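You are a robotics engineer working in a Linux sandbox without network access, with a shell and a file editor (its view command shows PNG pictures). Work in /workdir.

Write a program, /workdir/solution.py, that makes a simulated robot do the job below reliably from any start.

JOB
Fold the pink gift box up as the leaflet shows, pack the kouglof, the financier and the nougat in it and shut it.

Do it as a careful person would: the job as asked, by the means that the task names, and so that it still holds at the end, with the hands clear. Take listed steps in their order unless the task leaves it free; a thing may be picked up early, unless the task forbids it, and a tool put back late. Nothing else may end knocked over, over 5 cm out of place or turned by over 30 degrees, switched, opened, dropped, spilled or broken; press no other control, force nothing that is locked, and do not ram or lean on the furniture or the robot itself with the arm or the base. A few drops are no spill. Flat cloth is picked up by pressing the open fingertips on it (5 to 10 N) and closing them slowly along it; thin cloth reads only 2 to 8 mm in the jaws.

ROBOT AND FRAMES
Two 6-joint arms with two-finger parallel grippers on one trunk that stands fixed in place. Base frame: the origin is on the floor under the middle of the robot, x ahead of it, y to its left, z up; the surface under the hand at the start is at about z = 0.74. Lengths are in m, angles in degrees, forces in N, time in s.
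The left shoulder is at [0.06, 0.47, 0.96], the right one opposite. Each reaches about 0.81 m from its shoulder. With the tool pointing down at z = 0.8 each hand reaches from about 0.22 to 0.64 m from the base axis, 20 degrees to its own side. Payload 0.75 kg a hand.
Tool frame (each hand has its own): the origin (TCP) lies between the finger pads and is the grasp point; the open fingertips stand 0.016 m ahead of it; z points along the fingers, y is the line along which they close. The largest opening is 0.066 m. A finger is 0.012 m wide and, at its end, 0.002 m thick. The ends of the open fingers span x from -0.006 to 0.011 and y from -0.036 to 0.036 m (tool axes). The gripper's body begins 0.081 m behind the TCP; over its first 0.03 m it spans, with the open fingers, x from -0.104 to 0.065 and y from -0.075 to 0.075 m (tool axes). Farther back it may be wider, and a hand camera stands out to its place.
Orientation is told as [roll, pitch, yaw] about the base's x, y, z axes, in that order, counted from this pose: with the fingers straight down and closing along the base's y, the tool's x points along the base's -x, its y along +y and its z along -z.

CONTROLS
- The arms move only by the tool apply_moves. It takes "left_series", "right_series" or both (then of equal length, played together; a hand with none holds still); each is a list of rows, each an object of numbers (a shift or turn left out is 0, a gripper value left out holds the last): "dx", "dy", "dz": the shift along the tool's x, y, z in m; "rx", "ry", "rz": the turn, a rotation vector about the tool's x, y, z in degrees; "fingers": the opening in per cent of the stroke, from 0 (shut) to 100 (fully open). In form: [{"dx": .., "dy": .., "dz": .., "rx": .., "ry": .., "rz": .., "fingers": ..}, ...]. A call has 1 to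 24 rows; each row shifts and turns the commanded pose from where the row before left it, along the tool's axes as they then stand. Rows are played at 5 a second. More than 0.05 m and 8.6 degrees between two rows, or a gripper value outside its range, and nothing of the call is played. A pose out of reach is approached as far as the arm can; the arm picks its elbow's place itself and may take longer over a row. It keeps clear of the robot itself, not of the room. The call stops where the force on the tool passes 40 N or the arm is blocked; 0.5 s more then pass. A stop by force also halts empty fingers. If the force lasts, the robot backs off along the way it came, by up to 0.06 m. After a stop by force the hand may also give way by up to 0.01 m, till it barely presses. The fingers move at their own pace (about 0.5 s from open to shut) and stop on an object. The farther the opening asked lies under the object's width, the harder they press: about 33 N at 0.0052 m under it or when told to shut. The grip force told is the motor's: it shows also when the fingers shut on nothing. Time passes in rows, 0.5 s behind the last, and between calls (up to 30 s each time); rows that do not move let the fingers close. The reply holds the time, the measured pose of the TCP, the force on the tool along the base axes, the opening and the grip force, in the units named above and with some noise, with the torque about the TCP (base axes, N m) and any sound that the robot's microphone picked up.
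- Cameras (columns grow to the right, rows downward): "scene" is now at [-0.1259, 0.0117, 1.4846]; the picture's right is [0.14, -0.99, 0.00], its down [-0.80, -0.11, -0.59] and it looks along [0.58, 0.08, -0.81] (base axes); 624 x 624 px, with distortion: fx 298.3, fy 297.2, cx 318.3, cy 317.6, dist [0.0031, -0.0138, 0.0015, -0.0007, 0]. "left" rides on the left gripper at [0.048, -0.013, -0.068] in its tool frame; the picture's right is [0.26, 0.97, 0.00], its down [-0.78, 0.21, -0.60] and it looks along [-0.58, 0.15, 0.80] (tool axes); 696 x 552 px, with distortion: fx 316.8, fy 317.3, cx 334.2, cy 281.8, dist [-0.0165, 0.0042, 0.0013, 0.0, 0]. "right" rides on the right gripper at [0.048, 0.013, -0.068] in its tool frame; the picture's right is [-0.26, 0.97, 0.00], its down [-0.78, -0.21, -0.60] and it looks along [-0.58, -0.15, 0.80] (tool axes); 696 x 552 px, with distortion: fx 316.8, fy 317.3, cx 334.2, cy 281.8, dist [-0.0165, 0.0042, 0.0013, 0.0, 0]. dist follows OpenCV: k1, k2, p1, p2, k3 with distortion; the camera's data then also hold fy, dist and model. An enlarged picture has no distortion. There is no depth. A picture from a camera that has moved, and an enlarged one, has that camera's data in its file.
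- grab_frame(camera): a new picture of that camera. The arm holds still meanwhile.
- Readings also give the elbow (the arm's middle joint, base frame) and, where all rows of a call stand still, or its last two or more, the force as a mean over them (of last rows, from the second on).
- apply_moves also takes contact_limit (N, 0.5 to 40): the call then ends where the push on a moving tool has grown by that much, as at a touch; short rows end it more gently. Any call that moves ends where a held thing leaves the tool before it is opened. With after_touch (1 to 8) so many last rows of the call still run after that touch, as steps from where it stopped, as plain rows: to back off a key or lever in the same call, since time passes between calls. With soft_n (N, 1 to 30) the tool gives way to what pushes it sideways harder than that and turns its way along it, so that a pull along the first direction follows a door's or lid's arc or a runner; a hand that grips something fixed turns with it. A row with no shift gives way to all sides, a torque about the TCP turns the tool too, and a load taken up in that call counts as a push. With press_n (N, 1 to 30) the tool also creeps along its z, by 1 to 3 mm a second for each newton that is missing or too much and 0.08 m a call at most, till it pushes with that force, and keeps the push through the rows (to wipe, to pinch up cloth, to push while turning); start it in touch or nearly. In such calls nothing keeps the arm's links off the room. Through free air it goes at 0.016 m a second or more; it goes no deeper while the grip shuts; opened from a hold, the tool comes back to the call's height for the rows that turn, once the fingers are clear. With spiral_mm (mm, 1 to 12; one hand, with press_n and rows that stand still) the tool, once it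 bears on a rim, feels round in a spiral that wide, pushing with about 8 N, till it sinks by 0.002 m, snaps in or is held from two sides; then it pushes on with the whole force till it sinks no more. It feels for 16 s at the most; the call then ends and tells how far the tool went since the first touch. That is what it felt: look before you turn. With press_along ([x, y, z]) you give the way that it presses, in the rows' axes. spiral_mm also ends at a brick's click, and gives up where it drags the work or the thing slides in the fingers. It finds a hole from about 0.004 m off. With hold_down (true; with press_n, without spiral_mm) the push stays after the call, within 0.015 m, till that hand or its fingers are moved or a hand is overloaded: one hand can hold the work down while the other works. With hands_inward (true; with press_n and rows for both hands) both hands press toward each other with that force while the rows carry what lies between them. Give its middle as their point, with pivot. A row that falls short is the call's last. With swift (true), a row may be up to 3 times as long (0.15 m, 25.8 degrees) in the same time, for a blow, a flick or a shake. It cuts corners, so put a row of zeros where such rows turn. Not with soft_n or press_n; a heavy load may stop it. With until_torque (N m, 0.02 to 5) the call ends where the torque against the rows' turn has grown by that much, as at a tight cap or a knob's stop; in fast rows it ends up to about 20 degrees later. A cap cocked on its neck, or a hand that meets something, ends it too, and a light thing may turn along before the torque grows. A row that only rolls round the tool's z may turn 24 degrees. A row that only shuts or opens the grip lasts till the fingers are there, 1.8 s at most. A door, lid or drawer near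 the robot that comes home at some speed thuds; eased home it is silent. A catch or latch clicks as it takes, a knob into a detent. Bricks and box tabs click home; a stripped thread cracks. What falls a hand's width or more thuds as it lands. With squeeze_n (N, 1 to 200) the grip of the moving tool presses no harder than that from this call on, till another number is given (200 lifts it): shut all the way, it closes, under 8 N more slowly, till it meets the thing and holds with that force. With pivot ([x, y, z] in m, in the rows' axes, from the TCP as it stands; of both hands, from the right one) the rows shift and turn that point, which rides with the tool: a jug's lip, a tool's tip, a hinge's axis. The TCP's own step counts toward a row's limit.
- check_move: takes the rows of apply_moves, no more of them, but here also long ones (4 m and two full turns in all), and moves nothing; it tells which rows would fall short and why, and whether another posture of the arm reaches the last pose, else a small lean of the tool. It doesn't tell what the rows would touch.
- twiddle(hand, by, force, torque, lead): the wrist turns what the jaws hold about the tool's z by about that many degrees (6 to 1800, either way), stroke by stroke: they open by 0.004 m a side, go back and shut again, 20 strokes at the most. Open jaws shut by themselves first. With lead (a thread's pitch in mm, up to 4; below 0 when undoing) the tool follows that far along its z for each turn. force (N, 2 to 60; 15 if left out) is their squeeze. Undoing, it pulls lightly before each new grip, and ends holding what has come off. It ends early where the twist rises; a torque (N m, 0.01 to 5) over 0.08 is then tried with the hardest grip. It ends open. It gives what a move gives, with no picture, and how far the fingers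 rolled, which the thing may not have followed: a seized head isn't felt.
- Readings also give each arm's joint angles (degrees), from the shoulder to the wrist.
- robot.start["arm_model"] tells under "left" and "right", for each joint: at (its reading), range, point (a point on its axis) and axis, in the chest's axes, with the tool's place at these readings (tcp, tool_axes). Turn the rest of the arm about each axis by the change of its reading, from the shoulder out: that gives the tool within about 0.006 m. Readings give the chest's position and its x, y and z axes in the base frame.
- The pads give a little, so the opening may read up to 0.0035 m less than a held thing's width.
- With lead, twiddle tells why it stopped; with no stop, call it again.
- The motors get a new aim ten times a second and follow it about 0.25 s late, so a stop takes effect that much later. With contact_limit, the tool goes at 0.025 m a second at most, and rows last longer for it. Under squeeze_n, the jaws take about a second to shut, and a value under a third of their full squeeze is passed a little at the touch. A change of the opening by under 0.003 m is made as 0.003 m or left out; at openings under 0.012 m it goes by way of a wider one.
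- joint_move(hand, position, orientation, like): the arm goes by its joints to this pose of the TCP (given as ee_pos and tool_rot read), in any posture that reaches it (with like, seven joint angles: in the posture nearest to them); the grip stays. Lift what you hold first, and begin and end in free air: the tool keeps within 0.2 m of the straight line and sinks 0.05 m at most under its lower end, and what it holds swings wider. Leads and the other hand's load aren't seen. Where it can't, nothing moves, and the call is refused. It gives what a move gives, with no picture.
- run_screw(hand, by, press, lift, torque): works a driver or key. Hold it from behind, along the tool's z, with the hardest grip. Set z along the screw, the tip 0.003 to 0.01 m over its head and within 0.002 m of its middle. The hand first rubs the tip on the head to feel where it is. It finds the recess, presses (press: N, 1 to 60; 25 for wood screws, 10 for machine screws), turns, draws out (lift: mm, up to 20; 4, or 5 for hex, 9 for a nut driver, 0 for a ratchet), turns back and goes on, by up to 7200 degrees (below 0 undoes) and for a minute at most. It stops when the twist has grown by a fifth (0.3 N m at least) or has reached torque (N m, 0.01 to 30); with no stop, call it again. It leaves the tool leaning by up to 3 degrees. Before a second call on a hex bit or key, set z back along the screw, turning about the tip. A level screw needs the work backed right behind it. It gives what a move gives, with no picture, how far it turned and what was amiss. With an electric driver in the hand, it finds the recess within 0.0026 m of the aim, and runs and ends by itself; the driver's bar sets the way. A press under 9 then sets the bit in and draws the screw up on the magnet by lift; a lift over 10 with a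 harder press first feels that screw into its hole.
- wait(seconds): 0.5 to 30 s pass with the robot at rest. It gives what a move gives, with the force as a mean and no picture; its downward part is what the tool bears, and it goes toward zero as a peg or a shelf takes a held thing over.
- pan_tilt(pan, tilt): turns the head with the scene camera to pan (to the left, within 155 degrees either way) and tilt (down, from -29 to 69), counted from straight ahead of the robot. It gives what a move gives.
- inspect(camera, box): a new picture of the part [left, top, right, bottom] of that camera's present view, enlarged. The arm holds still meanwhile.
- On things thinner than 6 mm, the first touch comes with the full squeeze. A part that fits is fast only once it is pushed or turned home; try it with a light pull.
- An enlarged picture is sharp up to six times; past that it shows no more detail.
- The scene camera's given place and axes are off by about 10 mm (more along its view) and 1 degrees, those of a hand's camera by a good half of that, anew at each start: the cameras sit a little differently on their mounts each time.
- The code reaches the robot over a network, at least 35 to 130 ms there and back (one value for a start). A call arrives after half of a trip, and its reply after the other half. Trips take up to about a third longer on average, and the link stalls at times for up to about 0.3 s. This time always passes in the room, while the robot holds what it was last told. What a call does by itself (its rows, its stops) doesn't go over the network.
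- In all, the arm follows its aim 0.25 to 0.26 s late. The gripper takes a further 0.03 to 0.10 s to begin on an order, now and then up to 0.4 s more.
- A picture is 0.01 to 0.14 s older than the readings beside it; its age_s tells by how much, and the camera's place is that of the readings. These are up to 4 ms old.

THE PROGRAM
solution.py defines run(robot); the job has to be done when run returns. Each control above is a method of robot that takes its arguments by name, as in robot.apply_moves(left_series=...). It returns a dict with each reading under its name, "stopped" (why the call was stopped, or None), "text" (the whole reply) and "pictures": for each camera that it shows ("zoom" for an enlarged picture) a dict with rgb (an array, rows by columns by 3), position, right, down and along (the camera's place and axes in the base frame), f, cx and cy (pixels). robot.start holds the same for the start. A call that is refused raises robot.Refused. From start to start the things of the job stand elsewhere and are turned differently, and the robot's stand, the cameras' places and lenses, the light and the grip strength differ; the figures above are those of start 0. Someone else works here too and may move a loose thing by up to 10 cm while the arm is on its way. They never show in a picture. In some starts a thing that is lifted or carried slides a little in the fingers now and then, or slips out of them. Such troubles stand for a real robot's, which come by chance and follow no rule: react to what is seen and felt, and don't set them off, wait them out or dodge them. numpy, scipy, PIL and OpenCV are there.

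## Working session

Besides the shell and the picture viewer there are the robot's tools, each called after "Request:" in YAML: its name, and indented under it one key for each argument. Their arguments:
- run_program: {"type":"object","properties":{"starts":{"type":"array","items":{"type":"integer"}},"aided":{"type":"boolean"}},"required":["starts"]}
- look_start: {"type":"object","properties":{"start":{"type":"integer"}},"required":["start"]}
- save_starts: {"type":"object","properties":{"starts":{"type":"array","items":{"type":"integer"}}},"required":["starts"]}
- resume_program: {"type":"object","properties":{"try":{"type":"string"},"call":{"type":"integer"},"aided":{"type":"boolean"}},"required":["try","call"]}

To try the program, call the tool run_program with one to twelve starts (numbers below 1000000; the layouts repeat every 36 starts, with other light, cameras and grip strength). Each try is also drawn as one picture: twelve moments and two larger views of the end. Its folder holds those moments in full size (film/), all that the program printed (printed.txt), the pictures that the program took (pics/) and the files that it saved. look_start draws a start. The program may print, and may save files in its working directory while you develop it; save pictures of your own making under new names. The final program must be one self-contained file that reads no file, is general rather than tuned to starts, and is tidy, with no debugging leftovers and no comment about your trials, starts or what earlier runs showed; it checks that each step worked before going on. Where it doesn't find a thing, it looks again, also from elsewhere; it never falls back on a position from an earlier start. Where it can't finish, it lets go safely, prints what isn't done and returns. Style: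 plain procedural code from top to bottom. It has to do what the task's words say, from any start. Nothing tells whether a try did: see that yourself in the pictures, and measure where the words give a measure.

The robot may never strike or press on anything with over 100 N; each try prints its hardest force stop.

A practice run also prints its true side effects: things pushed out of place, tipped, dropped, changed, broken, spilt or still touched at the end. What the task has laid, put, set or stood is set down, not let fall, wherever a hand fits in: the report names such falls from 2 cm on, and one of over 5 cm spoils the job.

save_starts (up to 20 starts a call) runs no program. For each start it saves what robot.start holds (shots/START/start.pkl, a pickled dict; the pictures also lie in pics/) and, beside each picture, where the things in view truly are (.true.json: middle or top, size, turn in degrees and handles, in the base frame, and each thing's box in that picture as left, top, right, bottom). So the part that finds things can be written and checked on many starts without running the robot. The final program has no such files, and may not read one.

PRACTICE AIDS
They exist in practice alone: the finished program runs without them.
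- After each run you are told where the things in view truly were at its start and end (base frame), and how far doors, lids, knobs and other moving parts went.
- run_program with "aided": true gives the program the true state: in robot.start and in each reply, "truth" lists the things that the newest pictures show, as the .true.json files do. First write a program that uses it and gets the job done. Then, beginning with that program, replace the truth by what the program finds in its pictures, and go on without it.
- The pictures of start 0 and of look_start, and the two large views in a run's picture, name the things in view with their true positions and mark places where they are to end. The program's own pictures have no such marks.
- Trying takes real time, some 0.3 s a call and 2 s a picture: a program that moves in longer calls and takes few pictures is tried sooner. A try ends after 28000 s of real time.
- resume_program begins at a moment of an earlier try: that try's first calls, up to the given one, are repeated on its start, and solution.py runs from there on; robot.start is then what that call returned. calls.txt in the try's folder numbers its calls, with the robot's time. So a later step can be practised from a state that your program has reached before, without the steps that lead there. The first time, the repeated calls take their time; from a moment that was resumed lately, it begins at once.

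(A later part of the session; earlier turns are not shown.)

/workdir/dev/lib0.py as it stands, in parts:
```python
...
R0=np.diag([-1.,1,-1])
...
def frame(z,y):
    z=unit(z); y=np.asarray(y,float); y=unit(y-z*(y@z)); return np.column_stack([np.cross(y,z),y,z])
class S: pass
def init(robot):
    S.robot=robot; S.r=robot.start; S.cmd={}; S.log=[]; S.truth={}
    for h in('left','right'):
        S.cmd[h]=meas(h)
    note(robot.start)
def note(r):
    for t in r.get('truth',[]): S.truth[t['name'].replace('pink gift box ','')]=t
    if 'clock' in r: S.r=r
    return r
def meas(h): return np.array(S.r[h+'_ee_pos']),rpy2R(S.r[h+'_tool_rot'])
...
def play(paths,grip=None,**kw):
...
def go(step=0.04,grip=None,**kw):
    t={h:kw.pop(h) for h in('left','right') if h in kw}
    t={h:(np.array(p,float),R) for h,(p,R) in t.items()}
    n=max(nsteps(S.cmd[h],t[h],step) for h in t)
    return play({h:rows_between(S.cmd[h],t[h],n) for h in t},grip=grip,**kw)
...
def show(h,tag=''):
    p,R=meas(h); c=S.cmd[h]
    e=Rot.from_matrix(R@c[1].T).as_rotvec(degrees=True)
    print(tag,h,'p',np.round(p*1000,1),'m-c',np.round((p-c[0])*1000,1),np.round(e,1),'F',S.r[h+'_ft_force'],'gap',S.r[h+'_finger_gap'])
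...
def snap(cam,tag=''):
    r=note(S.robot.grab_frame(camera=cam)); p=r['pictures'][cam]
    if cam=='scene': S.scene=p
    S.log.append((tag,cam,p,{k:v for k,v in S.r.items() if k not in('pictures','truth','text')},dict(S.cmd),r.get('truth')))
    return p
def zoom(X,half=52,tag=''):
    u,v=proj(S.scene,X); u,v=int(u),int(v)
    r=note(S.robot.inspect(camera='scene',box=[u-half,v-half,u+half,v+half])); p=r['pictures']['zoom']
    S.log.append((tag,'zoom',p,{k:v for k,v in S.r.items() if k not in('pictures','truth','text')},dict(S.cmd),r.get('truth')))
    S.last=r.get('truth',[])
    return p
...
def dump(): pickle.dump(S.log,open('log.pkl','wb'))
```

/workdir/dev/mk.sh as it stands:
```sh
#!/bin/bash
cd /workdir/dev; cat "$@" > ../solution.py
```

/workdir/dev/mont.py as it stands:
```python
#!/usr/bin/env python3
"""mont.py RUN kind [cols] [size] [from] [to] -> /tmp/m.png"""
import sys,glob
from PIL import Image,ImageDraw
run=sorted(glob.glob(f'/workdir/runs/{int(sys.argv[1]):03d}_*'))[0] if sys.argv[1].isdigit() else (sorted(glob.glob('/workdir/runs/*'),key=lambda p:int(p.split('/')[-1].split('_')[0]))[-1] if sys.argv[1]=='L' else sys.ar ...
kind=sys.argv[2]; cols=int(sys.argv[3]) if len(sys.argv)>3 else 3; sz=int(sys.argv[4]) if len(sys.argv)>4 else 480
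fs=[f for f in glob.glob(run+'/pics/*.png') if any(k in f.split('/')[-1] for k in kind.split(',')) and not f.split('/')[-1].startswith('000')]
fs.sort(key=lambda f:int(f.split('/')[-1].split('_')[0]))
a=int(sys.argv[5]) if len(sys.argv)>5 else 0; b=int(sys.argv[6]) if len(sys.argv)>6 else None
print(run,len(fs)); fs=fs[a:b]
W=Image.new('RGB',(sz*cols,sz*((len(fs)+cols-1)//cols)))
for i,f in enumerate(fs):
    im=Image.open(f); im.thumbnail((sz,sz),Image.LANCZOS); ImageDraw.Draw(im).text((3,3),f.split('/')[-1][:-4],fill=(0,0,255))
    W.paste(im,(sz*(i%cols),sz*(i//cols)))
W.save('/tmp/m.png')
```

View /tmp/m.png

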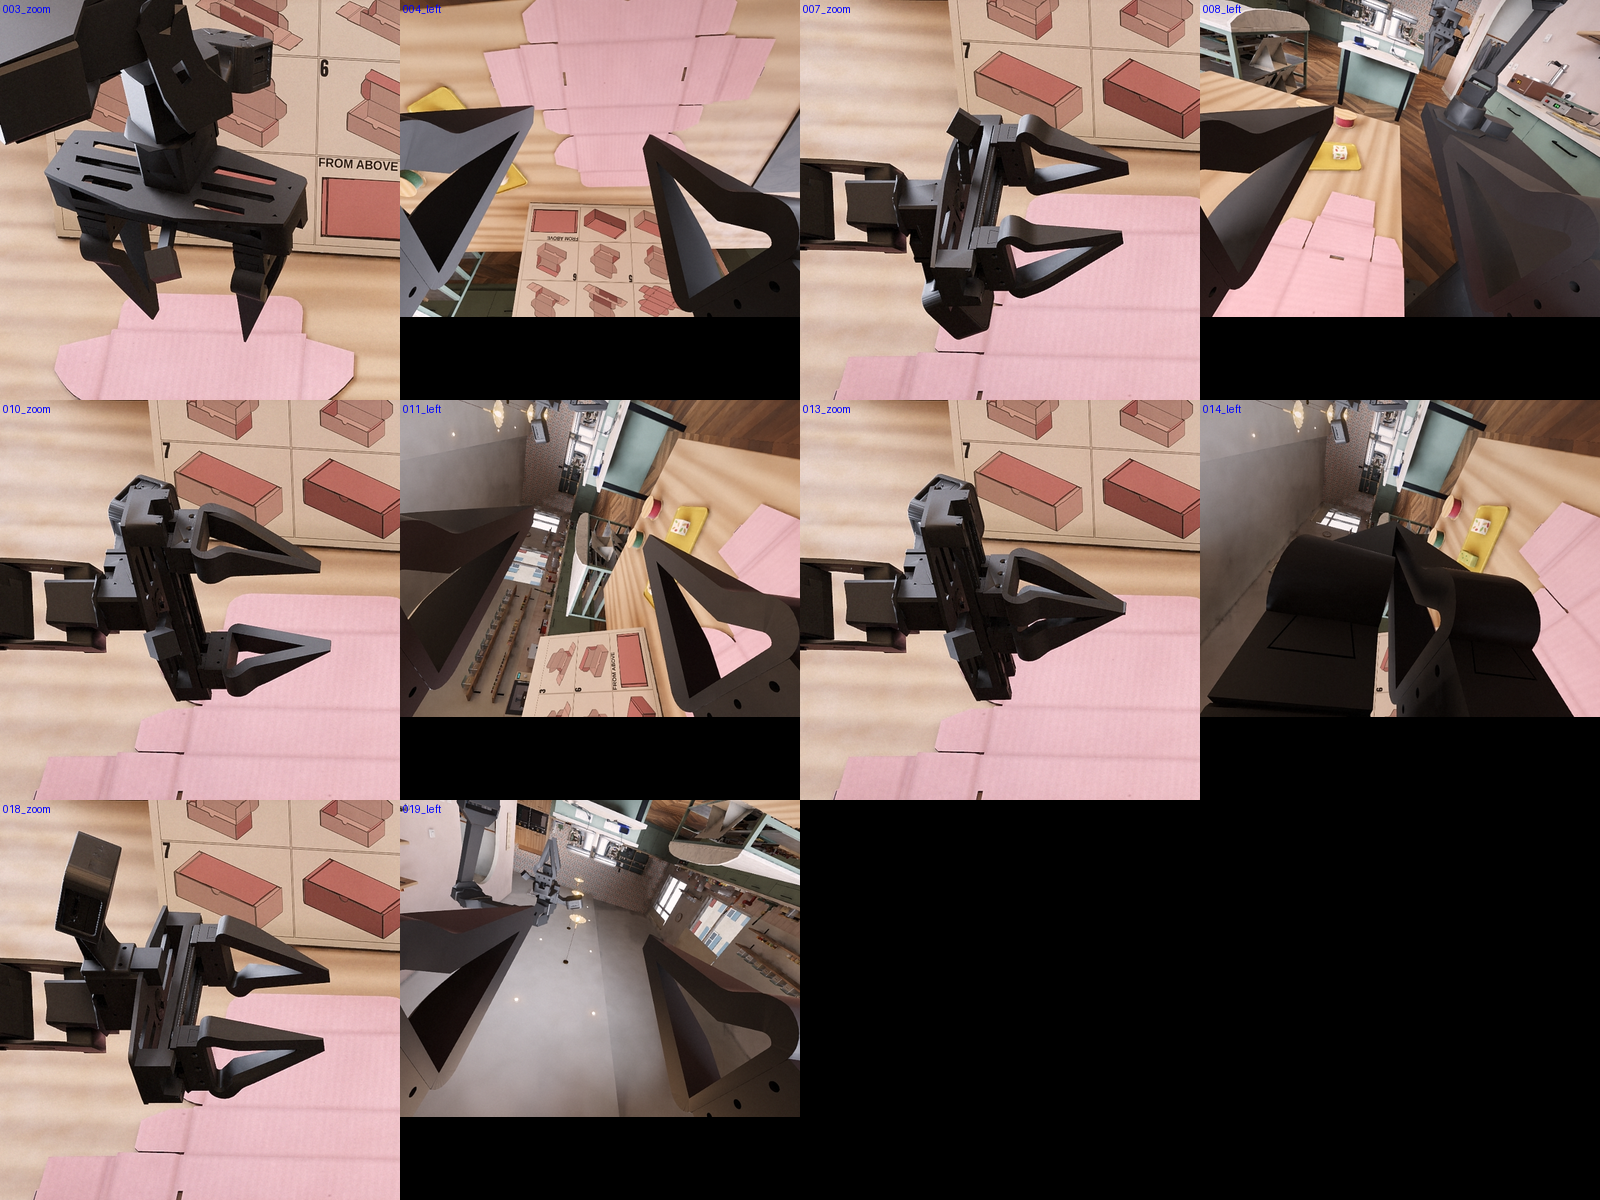

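```bash
cd /workdir/dev; cat > e2.py <<'E'
def run(robot):
    init(robot); S.scene=robot.start['pictures']['scene']
    go(right=([0.28,-0.35,1.0],R0),left=([0.28,0.42,1.05],R0))
    b=np.array(S.truth['pink gift box']['centre'])
    note(robot.pan_tilt(pan=15,tilt=53)); snap('scene')
    zoom(b+[0.06,0,0],85)
    for dx,dy in((0,0.12),(0,-0.12),(0.15,0)): zoom(b+[dx,dy,0],52)
    rng=np.random.default_rng(0)
    for h,s in(('left',1),('right',-1)):
        for i in range(14):
            az=np.radians(rng.uniform(-100,-20) if h=='left' else rng.uniform(40,90)); tilt=np.radians(rng.uniform(0,55) if h=='left' else rng.uniform(30,60))
            z=np.array([np.sin(tilt)*np.cos(az),np.sin(tilt)*np.sin(az),-np.cos(tilt)])
            yaw=np.radians(rng.uniform(-90,30))*s
            R=frame(z,[-np.sin(yaw),np.cos(yaw),0])
            look=R@np.array([-0.45,0,0.9])
            P=b+[0.03+rng.uniform(-.03,.03),rng.uniform(-.05,.05)-(0.05 if h=='right' else 0),0]-look*rng.uniform(0.13,0.2)
            P[2]=max(P[2],0.85); P[0]=max(P[0],0.27)
            go(**{h:(P,R)}); play({h:[S.cmd[h]]*2}); show(h,i); snap(h); zoom(P,52)
        go(**{h:([0.28,0.42*s,1.05],R0)})
    dump()
E
./mk.sh lib0.py e2.py
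```

```text
(no output)
```

Request:
run_program:
  starts: [8]
  aided: true

```text
start 8: the program ran to its end; ended at 104 s after 121 calls; force stops 0; side effects: none; picture: runs/005_start8/film.png
truly, at the start (base frame, m): pink gift box middle [0.377, 0.146, 0.741], turned -91.0 degrees; kouglof middle [0.586, -0.151, 0.755], turned 110.0 degrees; pink gift box inside top [0.381, 0.146, 0.743], turned -91.0 degrees; financier middle [0.51, -0.178, 0.753], turned 110.0 degrees; nougat middle [0.435, -0.205, 0.754], turned 110.0 degrees; pink gift box front wall middle [0.297, 0.148, 0.741], turned to 0.0 degrees (shut 90.0, open 0.0); pink gift box right front ear middle [0.295, 0.021, 0.741], turned to -0.0 degrees (shut 90.0, open 0.0); pink gift box back wall middle [0.458, 0.145, 0.741], turned to -0.0 degrees (shut 90.0, open 0.0); pink gift box left front ear middle [0.3, 0.275, 0.741], turned to -0.0 degrees (shut 90.0, open 0.0); pink gift box right outer wall middle [0.374, 0.009, 0.741], turned to -0.0 degrees (shut 90.0, open 0.0); pink gift box right inner wall middle [0.373, -0.055, 0.741], turned to 0.0 degrees (shut 90.0, open 0.0); pink gift box left outer wall middle [0.38, 0.284, 0.741], turned to -0.0 degrees (shut 90.0, open 0.0); pink gift box right wall top middle [0.374, -0.023, 0.741], turned to -0.0 degrees (shut 90.0, open 0.0); pink gift box right back ear middle [0.454, 0.018, 0.741], turned to 0.0 degrees (shut 90.0, open 0.0); pink gift box left wall top middle [0.38, 0.316, 0.741], turned to -0.0 degrees (shut 90.0, open 0.0); pink gift box left back ear middle [0.458, 0.272, 0.741], turned to 0.0 degrees (shut 90.0, open 0.0)
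truly, at the end (base frame, m): pink gift box middle [0.377, 0.146, 0.741], turned -91.0 degrees; kouglof middle [0.586, -0.151, 0.755], turned 110.0 degrees; pink gift box inside top [0.381, 0.146, 0.743], turned -91.0 degrees; financier middle [0.51, -0.178, 0.753], turned 110.0 degrees; nougat middle [0.435, -0.205, 0.754], turned 110.0 degrees; pink gift box left inner wall middle [0.381, 0.348, 0.741], turned to -0.0 degrees (shut 90.0, open 0.0); pink gift box left wall top middle [0.38, 0.316, 0.741], turned to -0.0 degrees (shut 90.0, open 0.0); slate platter middle [0.535, 0.57, 0.743], turned -90.0 degrees; pink gift box left outer wall middle [0.38, 0.284, 0.741], turned to -0.0 degrees (shut 90.0, open 0.0); pink gift box left front ear middle [0.3, 0.275, 0.741], turned to -0.0 degrees (shut 90.0, open 0.0); pink gift box left back ear middle [0.458, 0.272, 0.741], turned to 0.0 degrees (shut 90.0, open 0.0); pink gift box left lid wing middle [0.539, 0.261, 0.741], turned to 0.0 degrees (shut 90.0, open 0.0); pink gift box front wall middle [0.297, 0.148, 0.741], turned to 0.0 degrees (shut 90.0, open 0.0); pink gift box back wall middle [0.458, 0.145, 0.741], turned to -0.0 degrees (shut 90.0, open 0.0); twine spool middle [0.465, -0.39, 0.757], turned 180.0 degrees
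truly, parts that move: pink gift box front wall turns from 90 (shut) to 0 (open) degrees: 0 at the start, 0 to 0 on the way, 0 at the end; pink gift box right front ear turns from 90 (shut) to 0 (open) degrees: -0 at the start, -0 to -0 on the way, -0 at the end; pink gift box back wall turns from 90 (shut) to 0 (open) degrees: -0 at the start, -0 to -0 on the way, -0 at the end; pink gift box left front ear turns from 90 (shut) to 0 (open) degrees: -0 at the start, -0 to -0 on the way, -0 at the end; pink gift box right outer wall turns from 90 (shut) to 0 (open) degrees: -0 at the start, -0 to -0 on the way, -0 at the end; pink gift box right inner wall turns from 90 (shut) to 0 (open) degrees: 0 at the start, 0 to 0 on the way, 0 at the end; pink gift box left outer wall turns from 90 (shut) to 0 (open) degrees: -0 at the start, -0 to -0 on the way, -0 at the end; pink gift box right wall top turns from 90 (shut) to 0 (open) degrees: -0 at the start, -0 to -0 on the way, -0 at the end
] F [2.3, -1.1, -2.6] gap 0.0659
5 left p [418.8 250.1 848.6] m-c [51.8  4.4 -1.4] [-24.  -20.2 -11.6] F [-2.1, -0.3, 0.9] gap 0.0659
6 left p [345.1 236.1 830. ] m-c [ 59.6  17.9 -20. ] [-23.6 -21.5 -11.5] F [0.9, 0.5, 0.2] gap 0.0659
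7 left p [386.2 230.6 860.5] m-c [40.4 21.8 -4. ] [-23.3 -19.5 -11. ] F [1.2, 0.8, -1.1] gap 0.0659
8 left p [397.4 269.8 831.9] m-c [ 60.7   4.4 -18.1] [-23.9 -20.7 -11.7] F [-2.6, 0.1, 0.8] gap 0.0659
9 left p [402.4 189.1 870.7] m-c [31.  18.4 17.6] [-23.  -19.3 -11.6] F [0.1, 0.2, -2.1] gap 0.0659
10 left p [424.5 248.3 884.4] m-c [39.  17.6  1.7] [-23.8 -19.8 -11.5] F [3.3, -1.0, -0.4] gap 0.0659
11 left p [408.3 337.5 800. ] m-c [ 82.1  -3.2 -50. ] [-24.1 -20.4 -11.5] F [-2.1, -1.1, 1.1] gap 0.0659
12 left p [373.1 324.8 795. ] m-c [ 84.5   7.1 -55. ] [-23.7 -20.9 -11.3] F [0.8, 0.1, 1.0] gap 0.0659
13 left p [315.7 217.1 836.4] m-c [ 45.7  40.4 -22.3] [-23.8 -21.6 -14.1] F [0.6, 0.5, -3.4] gap 0.0659
0 right p [ 298.  -124.1  883.6] m-c [ -6.1 -64.2  33.6] [-8.9  7.2 -4.3] F [-1.2, -1.5, 0.5] gap 0.0659
1 right p [ 299.2 -121.7  884.4] m-c [-118.6  -68.5   34.4] [ -5.9  39.3 -55.9] F [-1.2, -1.6, 0.5] gap 0.0659
2 right p [ 299.7 -121.4  884.5] m-c [   0.7 -147.5   34.5] [-15.4   9.5  12.1] F [-0.9, -1.7, 0.1] gap 0.0659
3 right p [ 381.2 -223.2  904.2] m-c [  23.6 -125.2   54.2] [-15.    9.7  11.8] F [-2.3, -0.6, 0.1] gap 0.0659
4 right p [ 273.6 -109.1  885.1] m-c [   1.1 -154.    35.1] [-15.8   9.2  11.6] F [-0.9, -2.5, -0.1] gap 0.0659
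5 right p [295.9 -78.2 872.6] m-c [ -11.3 -145.9   22.6] [-15.6   9.3  12.4] F [-1.6, -2.2, 0.3] gap 0.0659
6 right p [ 306.6 -119.8  881.4] m-c [   3.7 -144.7   31.4] [-15.8   9.7  11.6] F [2.9, 1.8, -1.1] gap 0.0659
7 right p [ 381.9 -171.6  889. ] m-c [  12.2 -126.6   39. ] [-15.4   9.8  12. ] F [-1.4, -1.0, -0.1] gap 0.0659
8 right p [ 362.5 -160.6  885.2] m-c [  11.6 -129.6   35.2] [-15.6   9.7  12.5] F [1.9, 1.9, -1.1] gap 0.0659
9 right p [ 356.  -113.4  874.4] m-c [   0.4 -137.7   24.4] [-15.3   9.5  11.8] F [-3.5, -2.8, 1.2] gap 0.0659
10 right p [ 375.1 -210.4  900.6] m-c [  23.7 -125.6   50.6] [-15.2   9.8  12.1] F [3.1, 1.4, -0.3] gap 0.0659
11 right p [ 343.5 -200.5  895. ] m-c [  18.7 -139.    45. ] [-15.9  10.1  11.9] F [1.1, -1.3, -2.4] gap 0.0659
12 right p [ 310.  -117.   903.6] m-c [   2.8 -138.    33.8] [-15.6   9.2  12.1] F [-2.6, -1.2, 0.2] gap 0.0659
13 right p [ 290.9 -199.   910.3] m-c [  20.9 -142.9   60.3] [-15.1   9.5  12.2] F [1.4, 2.4, -0.7] gap 0.0659
```

```bash
cd /workdir/dev; head -6 ../runs/005_start8/printed.txt; python3 - <<'E'
import pickle,numpy as np
L=pickle.load(open('../runs/005_start8/log.pkl','rb'))
for t in L:
    if t[1] in('left','right'):
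        print(t[1],t[3][t[1]+'_joint angles'],t[3][t[1]+'_ee_pos'])
E
./mont.py L zoom 4 400 4 20
```

```text
0 left p [342.3 296.1 895.3] m-c [0.9 0.  3.9] [-0.6 -0.1  0.4] F [0.4, 0.3, 0.9] gap 0.0659
1 left p [347.7 254.7 855.7] m-c [ 4.1 -1.6  5.7] [-0.8 -0.7  0.4] F [0.6, 0.7, 1.1] gap 0.0659
2 left p [336.7 250.  851.4] m-c [ 28.8  61.9 -38.5] [-20.9 -26.9 -23.4] F [-0.3, 0.7, -0.9] gap 0.0659
3 left p [437.  299.2 835. ] m-c [ 71.9   3.2 -20.3] [-21.5 -23.8 -17.1] F [-3.0, -0.8, 1.2] gap 0.0659
4 left p [357.9 208.6 876.6] m-c [26.5 39.  -6.7] [-20.9 -24.1 -17.1] F [2.3, -1.1, -2.6] gap 0.0659
5 left p [418.8 250.1 848.6] m-c [51.8  4.4 -1.4] [-24.  -20.2 -11.6] F [-2.1, -0.3, 0.9] gap 0.0659
left [28.3, -4.0, 0.0, 129.8, 8.5, 40.1, -61.3] [0.3423, 0.2961, 0.8953]
left [28.8, 2.1, 0.0, 144.9, 112.2, 15.6, -109.1] [0.3477, 0.2547, 0.8557]
left [32.8, 1.5, 0.0, 143.1, 84.2, 10.2, -75.0] [0.3367, 0.25, 0.8514]
left [4.2, 22.3, 0.0, 125.9, 84.5, 45.9, -174.9] [0.437, 0.2992, 0.835]
left [30.7, 5.7, 0.0, 141.9, 125.6, 26.6, -79.0] [0.3579, 0.2086, 0.8766]
left [18.0, 15.9, 0.0, 135.2, 117.4, 33.5, -175.2] [0.4188, 0.2501, 0.8486]
left [13.6, 36.3, 0.0, 145.0, 125.5, 80.2, -111.6] [0.3451, 0.2361, 0.83]
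left [23.9, 10.1, 0.0, 137.4, 110.8, 27.6, -134.6] [0.3862, 0.2306, 0.8605]
left [2.2, 34.0, 0.0, 121.4, 81.9, 70.9, -78.4] [0.3974, 0.2698, 0.8319]
left [31.2, 12.2, 0.0, 122.5, 57.8, 22.0, -68.4] [0.4024, 0.1891, 0.8707]
left [19.0, 9.6, 0.0, 125.1, 65.9, 29.8, -127.8] [0.4245, 0.2483, 0.8844]
left [-10.5, 45.1, 0.0, 117.6, 79.3, 80.4, -157.2] [0.4083, 0.3375, 0.8]
left [-9.7, 46.8, 0.0, 134.0, 98.6, 82.4, -169.5] [0.3731, 0.3248, 0.795]
left [42.9, 13.2, 0.0, 154.1, 175.4, 44.1, -145.6] [0.3157, 0.2171, 0.8364]
right [54.3, 4.9, 0.0, 132.0, 44.2, 3.5, -2.2] [0.298, -0.1241, 0.8836]
right [54.3, 5.1, 0.0, 131.6, 49.0, 3.5, -8.0] [0.2992, -0.1217, 0.8844]
right [54.3, 5.2, 0.0, 131.6, 49.5, 3.4, -8.0] [0.2997, -0.1214, 0.8845]
right [18.2, 13.6, 0.0, 114.8, 52.4, 58.0, -89.0] [0.3812, -0.2232, 0.9042]
right [63.2, 5.5, 0.0, 127.0, -29.8, 16.2, 50.6] [0.2736, -0.1091, 0.8851]
right [48.9, 18.5, 0.0, 108.3, 37.5, 41.1, 38.5] [0.2959, -0.0782, 0.8726]
right [50.8, 10.1, 0.0, 117.2, 17.1, 30.7, 50.0] [0.3066, -0.1198, 0.8814]
right [32.5, 21.3, 0.0, 97.7, 26.6, 62.1, -66.2] [0.3819, -0.1716, 0.889]
right [32.2, 17.5, 0.0, 107.8, 39.6, 52.5, -63.7] [0.3625, -0.1606, 0.8852]
right [38.7, 25.1, 0.0, 96.2, 33.2, 58.1, -17.8] [0.356, -0.1134, 0.8744]
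right [25.8, 5.7, 0.0, 125.5, 57.4, 35.1, -103.8] [0.3751, -0.2104, 0.9006]
right [43.3, 2.5, 0.0, 123.9, 0.8, 30.9, -43.5] [0.3435, -0.2005, 0.895]
right [45.3, 17.7, 0.0, 99.7, 23.9, 61.1, 40.5] [0.31, -0.117, 0.9036]
right [33.7, -5.2, 0.0, 138.4, 64.8, 32.6, -42.4] [0.2909, -0.199, 0.9103]
/workdir/runs/005_start8 32
```

View /tmp/m.png

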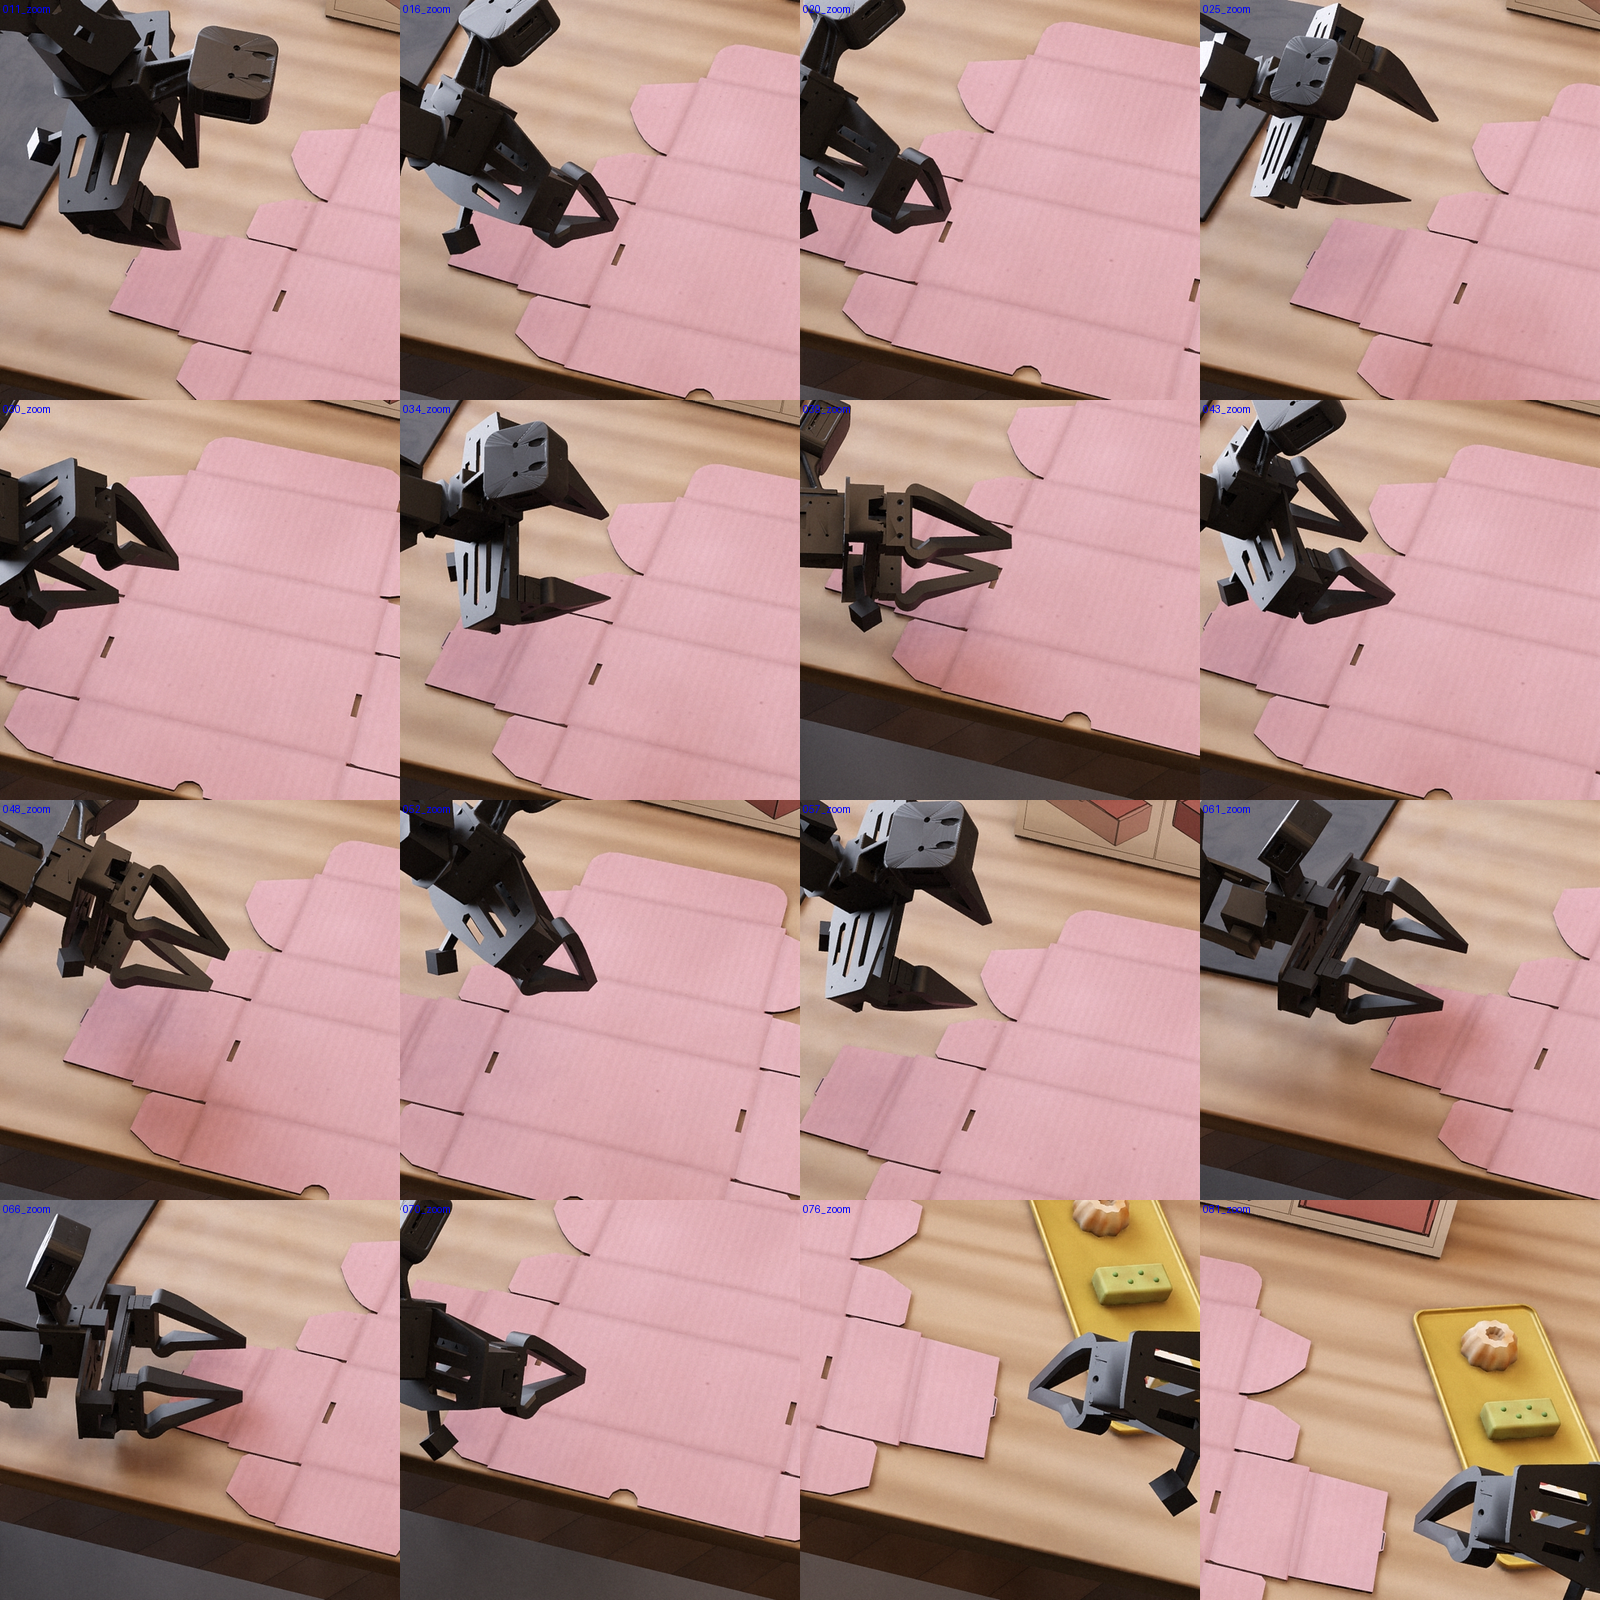

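```bash
cd /workdir/dev; cat > rect.py <<'E'
import pickle,numpy as np,cv2
L=pickle.load(open('../runs/005_start8/log.pkl','rb'))
a=np.radians(-91.1); c=np.array([0.3773,0.1462,0.743])
U=np.array([np.cos(a),np.sin(a),0]);V=np.array([-np.sin(a),np.cos(a),0])
sc=3.0
uu,vv=np.meshgrid(np.arange(-250*sc,250*sc)/sc/1000,np.arange(280*sc,-130*sc,-1)/sc/1000)
X=c+uu[...,None]*U+vv[...,None]*V
out=np.zeros(uu.shape+(3,),np.uint8)
for t in L[1:5]:
    p=t[2]; d=X-p['position']; z=d@p['along']
    x=(p['cx']+p['f']*(d@p['right'])/z).astype('f4'); y=(p['cy']+p['f']*(d@p['down'])/z).astype('f4')
    print(p['f'],p['cx'],p['cy'],p['along'],p.keys())
    w=cv2.remap(p['rgb'],x,y,cv2.INTER_CUBIC); m=(x>2)&(x<621)&(y>2)&(y<621)
    out[m]=w[m]
for k in range(-250,251,50): cv2.line(out,(int((k+250)*sc),0),(int((k+250)*sc),15),(0,0,255),1)
cv2.imwrite('/tmp/r.png',out[...,::-1])
E
python3 rect.py
```

```text
1102.3 283.6 325.7 [ 0.5826  0.1554 -0.7978] dict_keys(['position', 'right', 'down', 'along', 'f', 'cx', 'cy', 'age_s', 'rgb'])
1802.9 523.0 291.8 [ 0.5826  0.1554 -0.7978] dict_keys(['position', 'right', 'down', 'along', 'f', 'cx', 'cy', 'age_s', 'rgb'])
1802.9 62.3 189.8 [ 0.5826  0.1554 -0.7978] dict_keys(['position', 'right', 'down', 'along', 'f', 'cx', 'cy', 'age_s', 'rgb'])
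1799.8 229.8 459.8 [ 0.5826  0.1554 -0.7978] dict_keys(['position', 'right', 'down', 'along', 'f', 'cx', 'cy', 'age_s', 'rgb'])
```

View /tmp/r.png

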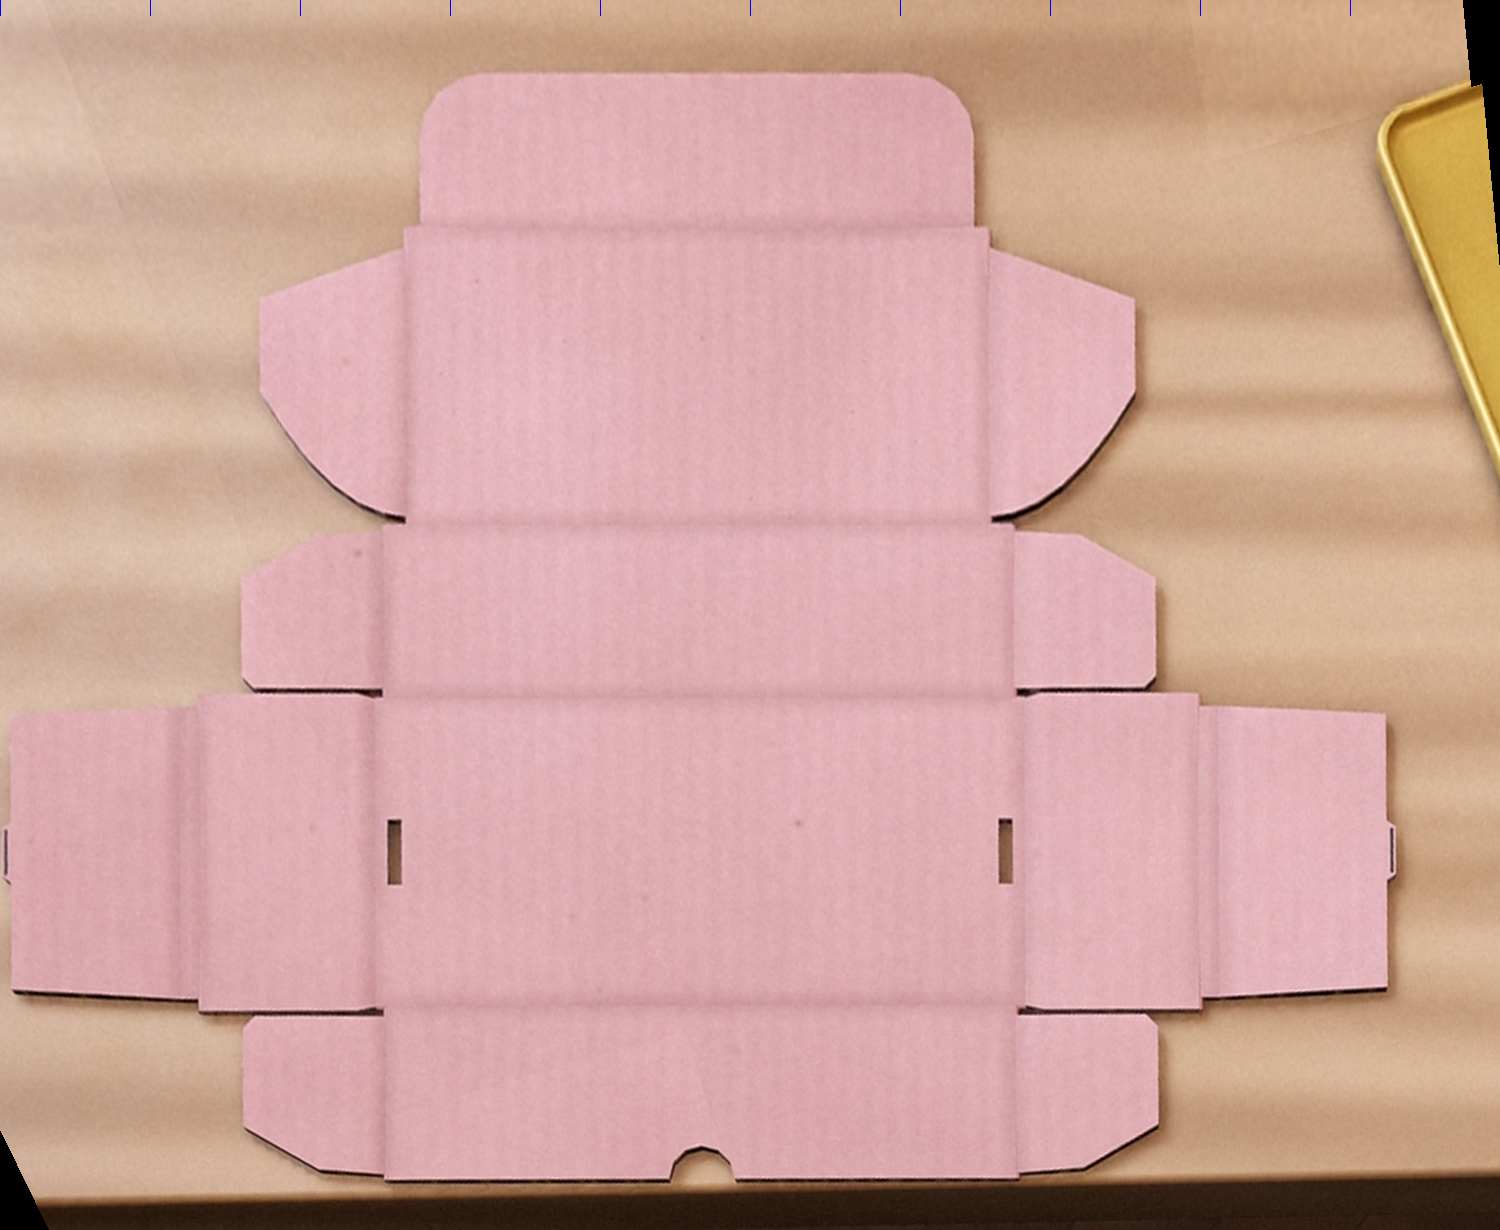

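```bash
cd /workdir/dev; cat > kin.py <<'E'
SIDE={'left':1,'right':-1}
L1=math.hypot(0.3,0.06); A1=math.atan2(0.06,0.3); L2=0.3; L3=0.1997
def Rz(a): c,s=math.cos(a),math.sin(a); return np.array([[c,-s,0],[s,c,0],[0,0,1]])
def Ry(a): c,s=math.cos(a),math.sin(a); return np.array([[c,0,s],[0,1,0],[-s,0,c]])
def Rx(a): c,s=math.cos(a),math.sin(a); return np.array([[1,0,0],[0,c,-s],[0,s,c]])
TOOL=np.array([[0,0,1.],[0,1,0],[-1,0,0]])
def fk(h,q,full=False):
    s=SIDE[h]; q=np.radians(q)
    sh=np.array([0.06,0.47*s,0.96]); Ra=Rz(-s*q[0])
    el=sh+Ra@Ry(q[1]+A1)@[0,0,L1]
    Rf=Ra@Ry(q[1]+q[2]-math.pi/2); wr=el+Rf[:,0]*L2
    Rr=Rf@Rx(-s*q[3]); Rw=Rr@Ry(q[4]); R=Rw@Rx(-s*q[5])@TOOL
    p=wr+R[:,2]*L3
    if full: return p,R,[sh,sh,el,wr,wr,wr],[np.array([0,0,-s*1.]),Ra[:,1],Ra[:,1],-s*Rf[:,0],Rr[:,1],-s*Rw[:,0]]
    return p,R
def ik(h,p,R):
    s=SIDE[h]; w=np.asarray(p)-R[:,2]*L3-[0.06,0.47*s,0.96]
    az=math.atan2(w[1],w[0]); r=math.hypot(w[0],w[1]); d=math.hypot(r,w[2])
    c=(d*d-L1*L1-L2*L2)/(2*L1*L2)
    if c>1: return None
    bend=math.acos(c); up=math.atan2(r,w[2])-math.atan2(L2*math.sin(bend),L1+L2*c)
    q2=up-A1; q3=bend+A1
    M=(Rz(az)@Ry(q2+q3-math.pi/2)).T@R@TOOL.T
    q5=math.acos(np.clip(M[0,0],-1,1)); q4=math.atan2(M[1,0],-M[2,0]); q6=math.atan2(M[0,1],M[0,2])
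    return np.degrees([-s*az,q2,q3,-s*q4,q5,-s*q6])
def joints(h): q=S.r[h+'_joint angles']; return np.array([q[0],q[1],*q[3:]])
E
cat > /tmp/t.py <<'E'
exec(open('lib0.py').read()+open('kin.py').read())
L=pickle.load(open('../runs/005_start8/log.pkl','rb'))
for t in L[::5]:
    for h in SIDE:
        S.r=t[3]; q=joints(h); p,R=fk(h,q); pm,Rm=meas(h)
        print(h,np.round((p-pm)*1000,1),np.round(Rot.from_matrix(R@Rm.T).as_rotvec(degrees=True),2),np.round(ik(h,pm,Rm)-q,1))
E
python3 /tmp/t.py | head -14
```

```text
left [ 0.1 -0.4  0.1] [-0.    0.09 -0.08] [-0.1 -0.1  0.1 -0.  -0.1 -0. ]
right [0.5 0.4 0.3] [-0.01  0.03  0.01] [-0.  -0.1  0.2 -0.  -0.1 -0. ]
left [ 0.8 -0.1  0.1] [ 0.07 -0.14 -0.02] [-0.  -0.1  0.1  0.2  0.1 -0.1]
right [0.6 0.1 0.2] [-0.06  0.01  0.01] [ 0.  -0.1  0.1  0.  -0.1  0. ]
left [ 0.6 -0.6  0.1] [ 0.01  0.01 -0.18] [ 0.  -0.1  0.2  0.6 -0.1 -0.5]
right [0.2 0.4 0.5] [0.02 0.06 0.09] [-0.  -0.1  0.2 -0.1 -0.1  0.1]
left [ 0.7  0.2 -0.4] [0.1  0.01 0.12] [-0.  -0.1  0.1 -0.1  0.2  0. ]
right [0.3 0.5 0.5] [ 0.02  0.06 -0.01] [-0.  -0.1  0.2 -0.1 -0.1 -0. ]
left [ 0.5  0.  -0.3] [ 0.08 -0.03 -0.07] [ 0.  -0.1  0.1  0.2  0.  -0. ]
right [ 0.4  0.1 -0.2] [ 0.02  0.06 -0.01] [ 0.1 -0.1  0.1 -0.1  0.   0.1]
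left [ 0.4  0.2 -0.3] [ 0.08  0.06 -0.06] [ 0.1 -0.1  0.1  0.3 -0.1 -0.2]
right [0.4 0.3 0.3] [ 0.07 -0.03 -0.01] [ 0.  -0.   0.1 -0.1  0.   0. ]
left [ 0.6  0.3 -0.2] [ 0.12 -0.18  0.04] [ 0.   0.   0.1 -0.   0.1  0.1]
right [0.4 0.3 0.2] [-0.03 -0.03 -0.01] [-0.1 -0.1  0.1  0.  -0.  -0.1]
```

```bash
cd /workdir/dev; cat > vis0.py <<'E'
HALF=[(11,-108.8),(105.3,-108.8),(105.3,-106.7),(127.5,-105),(152.5,-91),(152.5,-58),(148.5,-54.3),None,(152.5,-52.5),(166.5,-52.5),None,(168,-48.5),(229,-46),(229,-10),None,(229,10),(229,46),(168,48.5),None,(166.5,52.5),(152.5,52.5),None,
 (152.3,58),(152.3,91.3),(127,105.3),(105.3,106.6),None,(99,111.7),(105,113),(117,119.5),(130,132.5),(145.7,154.5),(145.7,185.5),(97.3,202),None,(92.2,211),(92.2,238),(89.5,249),(82,257.5),(70,260.8),(0,260.8)]
def outline(step=6):
    P=[];N=[]
    for a,b in zip(HALF,HALF[1:]):
        if a is None or b is None: continue
        a=np.array(a,float);b=np.array(b,float);l=np.linalg.norm(b-a)
        if l<5: continue
        n=max(1,int(l/step)); t=(b-a)/l
        for k in range(n):
            p=a+(b-a)*(k+.5)/n
            P+= [p,p*[-1,1]]; N+=[(t[1],-t[0]),(-t[1],-t[0])]
    P=np.c_[P,np.full(len(P),3.0)]/1000; N=np.c_[N,np.zeros(len(N))]
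    return P,N
def camRT(p): 
    R=np.array([p['right'],p['down'],p['along']]); u,_,vt=np.linalg.svd(R); return (u@vt).T,np.array(p['position'],float)
def project(p,R,t,X):
    c=(X-t)@R; x=c[...,0]/c[...,2]; y=c[...,1]/c[...,2]
    if 'dist' in p:
        k1,k2,p1,p2,k3=p['dist']; r2=x*x+y*y; g=1+k1*r2+k2*r2*r2+k3*r2**3
        x,y=x*g+2*p1*x*y+p2*(r2+2*x*x),y*g+p1*(r2+2*y*y)+2*p2*x*y
    return np.stack([p['cx']+p['f']*x,p['cy']+p.get('fy',p['f'])*y],-1)
def sample(im,uv):
    return cv2.remap(im,uv[...,0].astype('f4'),uv[...,1].astype('f4'),cv2.INTER_LINEAR,borderMode=cv2.BORDER_CONSTANT)
def pinkness(rgb):
    f=cv2.GaussianBlur(rgb.astype('f4'),(0,0),0.8)
    return (f[...,2]-f[...,1])/(f.sum(-1)+30), f.mean(-1)
def fit_cam(p,X,N,R,t,ranges=(40,25,12,6,4,3)):
    from scipy.optimize import least_squares
    k,br=pinkness(p['rgb']); H,W=k.shape; rgb=cv2.GaussianBlur(p['rgb'].astype('f4'),(0,0),0.7)
    for rg in ranges:
        uv=project(p,R,t,X); n=project(p,R,t,X+N*0.001)-uv
        T=np.cross(N,[0,0,1]); tt=project(p,R,t,X+T*0.001)-uv; m=np.c_[tt[:,1],-tt[:,0]]; m/=np.linalg.norm(m,axis=1)[:,None]; n=m*np.sign((m*n).sum(1))[:,None]
        s=np.arange(-rg-4,rg+4.1,0.5); g=uv[:,None]+n[:,None]*s[None,:,None]
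        K=sample(k,g); B=sample(br,g); C=sample(rgb,g)
        d=K[:,:-16]-K[:,16:]; ok=(B[:,:-16]>90)&(B[:,16:]>90)
        if rg<=6:
            e=np.linalg.norm(C[:,6:-10]-C[:,10:-6],axis=-1)*np.sign((C[:,6:-10]-C[:,10:-6])@[0,0,1.])
            sc=np.where(ok&(d>0.025),e,0); j=sc.argmax(1); good=sc.max(1)>6
        else:
            d2=K[:,5:-11]-K[:,11:-5]
            sc=np.where(ok&(d>0.025),d+d2,0); j=sc.argmax(1); good=sc.max(1)>0
        off=s[8:-8][j]; good&=((X-t)@R[:,2]>0.03)
        tgt=uv+n*off[:,None]
        def res(x): return ((project(p,R@Rot.from_rotvec(x[:3]).as_matrix(),t+x[3:],X[good])-tgt[good])*n[good]).sum(1)
        if good.sum()<25: return None
        o=least_squares(lambda x:np.r_[res(x),x[:3]/0.1,x[3:]/0.02],np.zeros(6),loss='cauchy',f_scale=max(0.6,rg/6),x_scale=[1,1,1,.3,.3,.3])
        r=res(o.x); R=R@Rot.from_rotvec(o.x[:3]).as_matrix(); t=t+o.x[3:]
    return R,t,good,r,tgt
E
cat > cal1.py <<'E'
exec(open('lib0.py').read()+open('kin.py').read()+open('vis0.py').read())
L=pickle.load(open('../runs/005_start8/log.pkl','rb'))
B=Rz(np.radians(-91.1)); c=np.array([0.3773,0.1462,0.740])
P,N=outline(); X=P@B.T+c; N=N@B.T
out=[];ims=[]
for t in L:
    p=t[2]
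    if t[1]=='scene' : continue
    if t[1]=='zoom' and p['f']>1200: continue
    R,T=camRT(p); f=fit_cam(p,X,N,R,T)
    if f is None: print('none'); continue
    print(t[1],f[2].sum(),np.round(np.median(abs(f[3])),2),np.round((f[1]-T)*1000,1),np.round(Rot.from_matrix(f[0]@R.T).as_rotvec(degrees=True),2))
    out.append((t[1],t[3],f[0],f[1],R,T,f[2].sum(),np.median(abs(f[3]))))
    im=p['rgb'].copy()
    for u in project(p,f[0],f[1],X)[f[2]]: cv2.circle(im,(int(round(u[0])),int(round(u[1]))),1,(0,0,255),-1)
    ims.append(cv2.resize(im,(400,320)))
pickle.dump(out,open('/tmp/cal.pkl','wb'))
ims=ims[::2][:12]
cv2.imwrite('/tmp/r.png',np.vstack([np.hstack(ims[i:i+4]) for i in(0,4,8)])[...,::-1])
E
python3 cal1.py
```

```text
zoom 219 0.02 [ 0.5 -9.9 -0.9] [-0.34 -0.17 -0.31]
left 165 0.09 [-3.   1.   9.6] [-0.69 -0.64  1.71]
left 126 0.02 [-6.8  7.4  8.3] [0.59 1.3  1.88]
left 120 0.03 [-4.9  6.2  9.5] [0.26 0.62 2.05]
left 129 0.02 [-6.1  9.2  7.2] [1.08 0.92 2.12]
left 96 0.04 [-5.4 10.3  5. ] [0.19 1.65 1.18]
left 56 0.4 [ 70.2  -3.5 -59.5] [-2.42 -6.93 -6.02]
left 69 0.38 [125.4  54.8 -60.5] [ -2.11  -4.52 -16.95]
left 151 0.06 [-6.9  9.2  6.9] [0.74 1.37 1.81]
left 121 0.04 [0.  9.9 2.3] [1.19 1.4  0.67]
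left 126 0.09 [-3.9  5.2  9.6] [0.12 0.33 2.15]
left 92 0.04 [-4.6  7.6  7.6] [0.26 0.11 2.19]
left 158 0.92 [-7.7 12.2  5.1] [2.27 1.87 0.97]
left 131 0.47 [-5.2  3.9 -0. ] [1.35 2.06 0.17]
left 75 0.55 [ 18.   99.4 -24.4] [ -2.38  -1.01 -12.36]
right 95 0.98 [-18.9  47.4  35.1] [-10.96  -1.85  -2.16]
right 95 1.1 [-20.   47.4  33.7] [-11.11  -2.15  -2.4 ]
right 93 0.99 [-20.   46.8  30.1] [-10.93  -2.53  -2.32]
right 71 0.5 [ 7.9 19.5  3.3] [-3.55  2.47 -1.17]
right 104 0.85 [-11.1  32.2  14.5] [-2.63  1.84 -2.01]
right 81 0.36 [0.2 9.3 1.2] [ 1.27 -0.61 -1.08]
right 56 0.04 [-1.8 11.6  1.2] [ 1.73 -0.82 -1.01]
right 76 0.51 [17.3  8.5 -2.7] [-0.64  5.23 -0.97]
right 65 0.45 [19.5  9.8 -7.4] [0.39 2.88 1.89]
right 125 0.46 [-8.  11.  -0.1] [ 0.17 -1.67 -1.34]
right 65 0.96 [13.1 24.  75.9] [-13.4    3.02  -2.16]
right 57 0.62 [-47.6  82.2 209.1] [-25.99   1.47   0.13]
right 60 0.32 [-2.3 10.4 -1.9] [ 1.36 -0.91 -0.91]
right 107 0.43 [-4.9  9.5  2.1] [-1.04 -1.06 -2.04]
```

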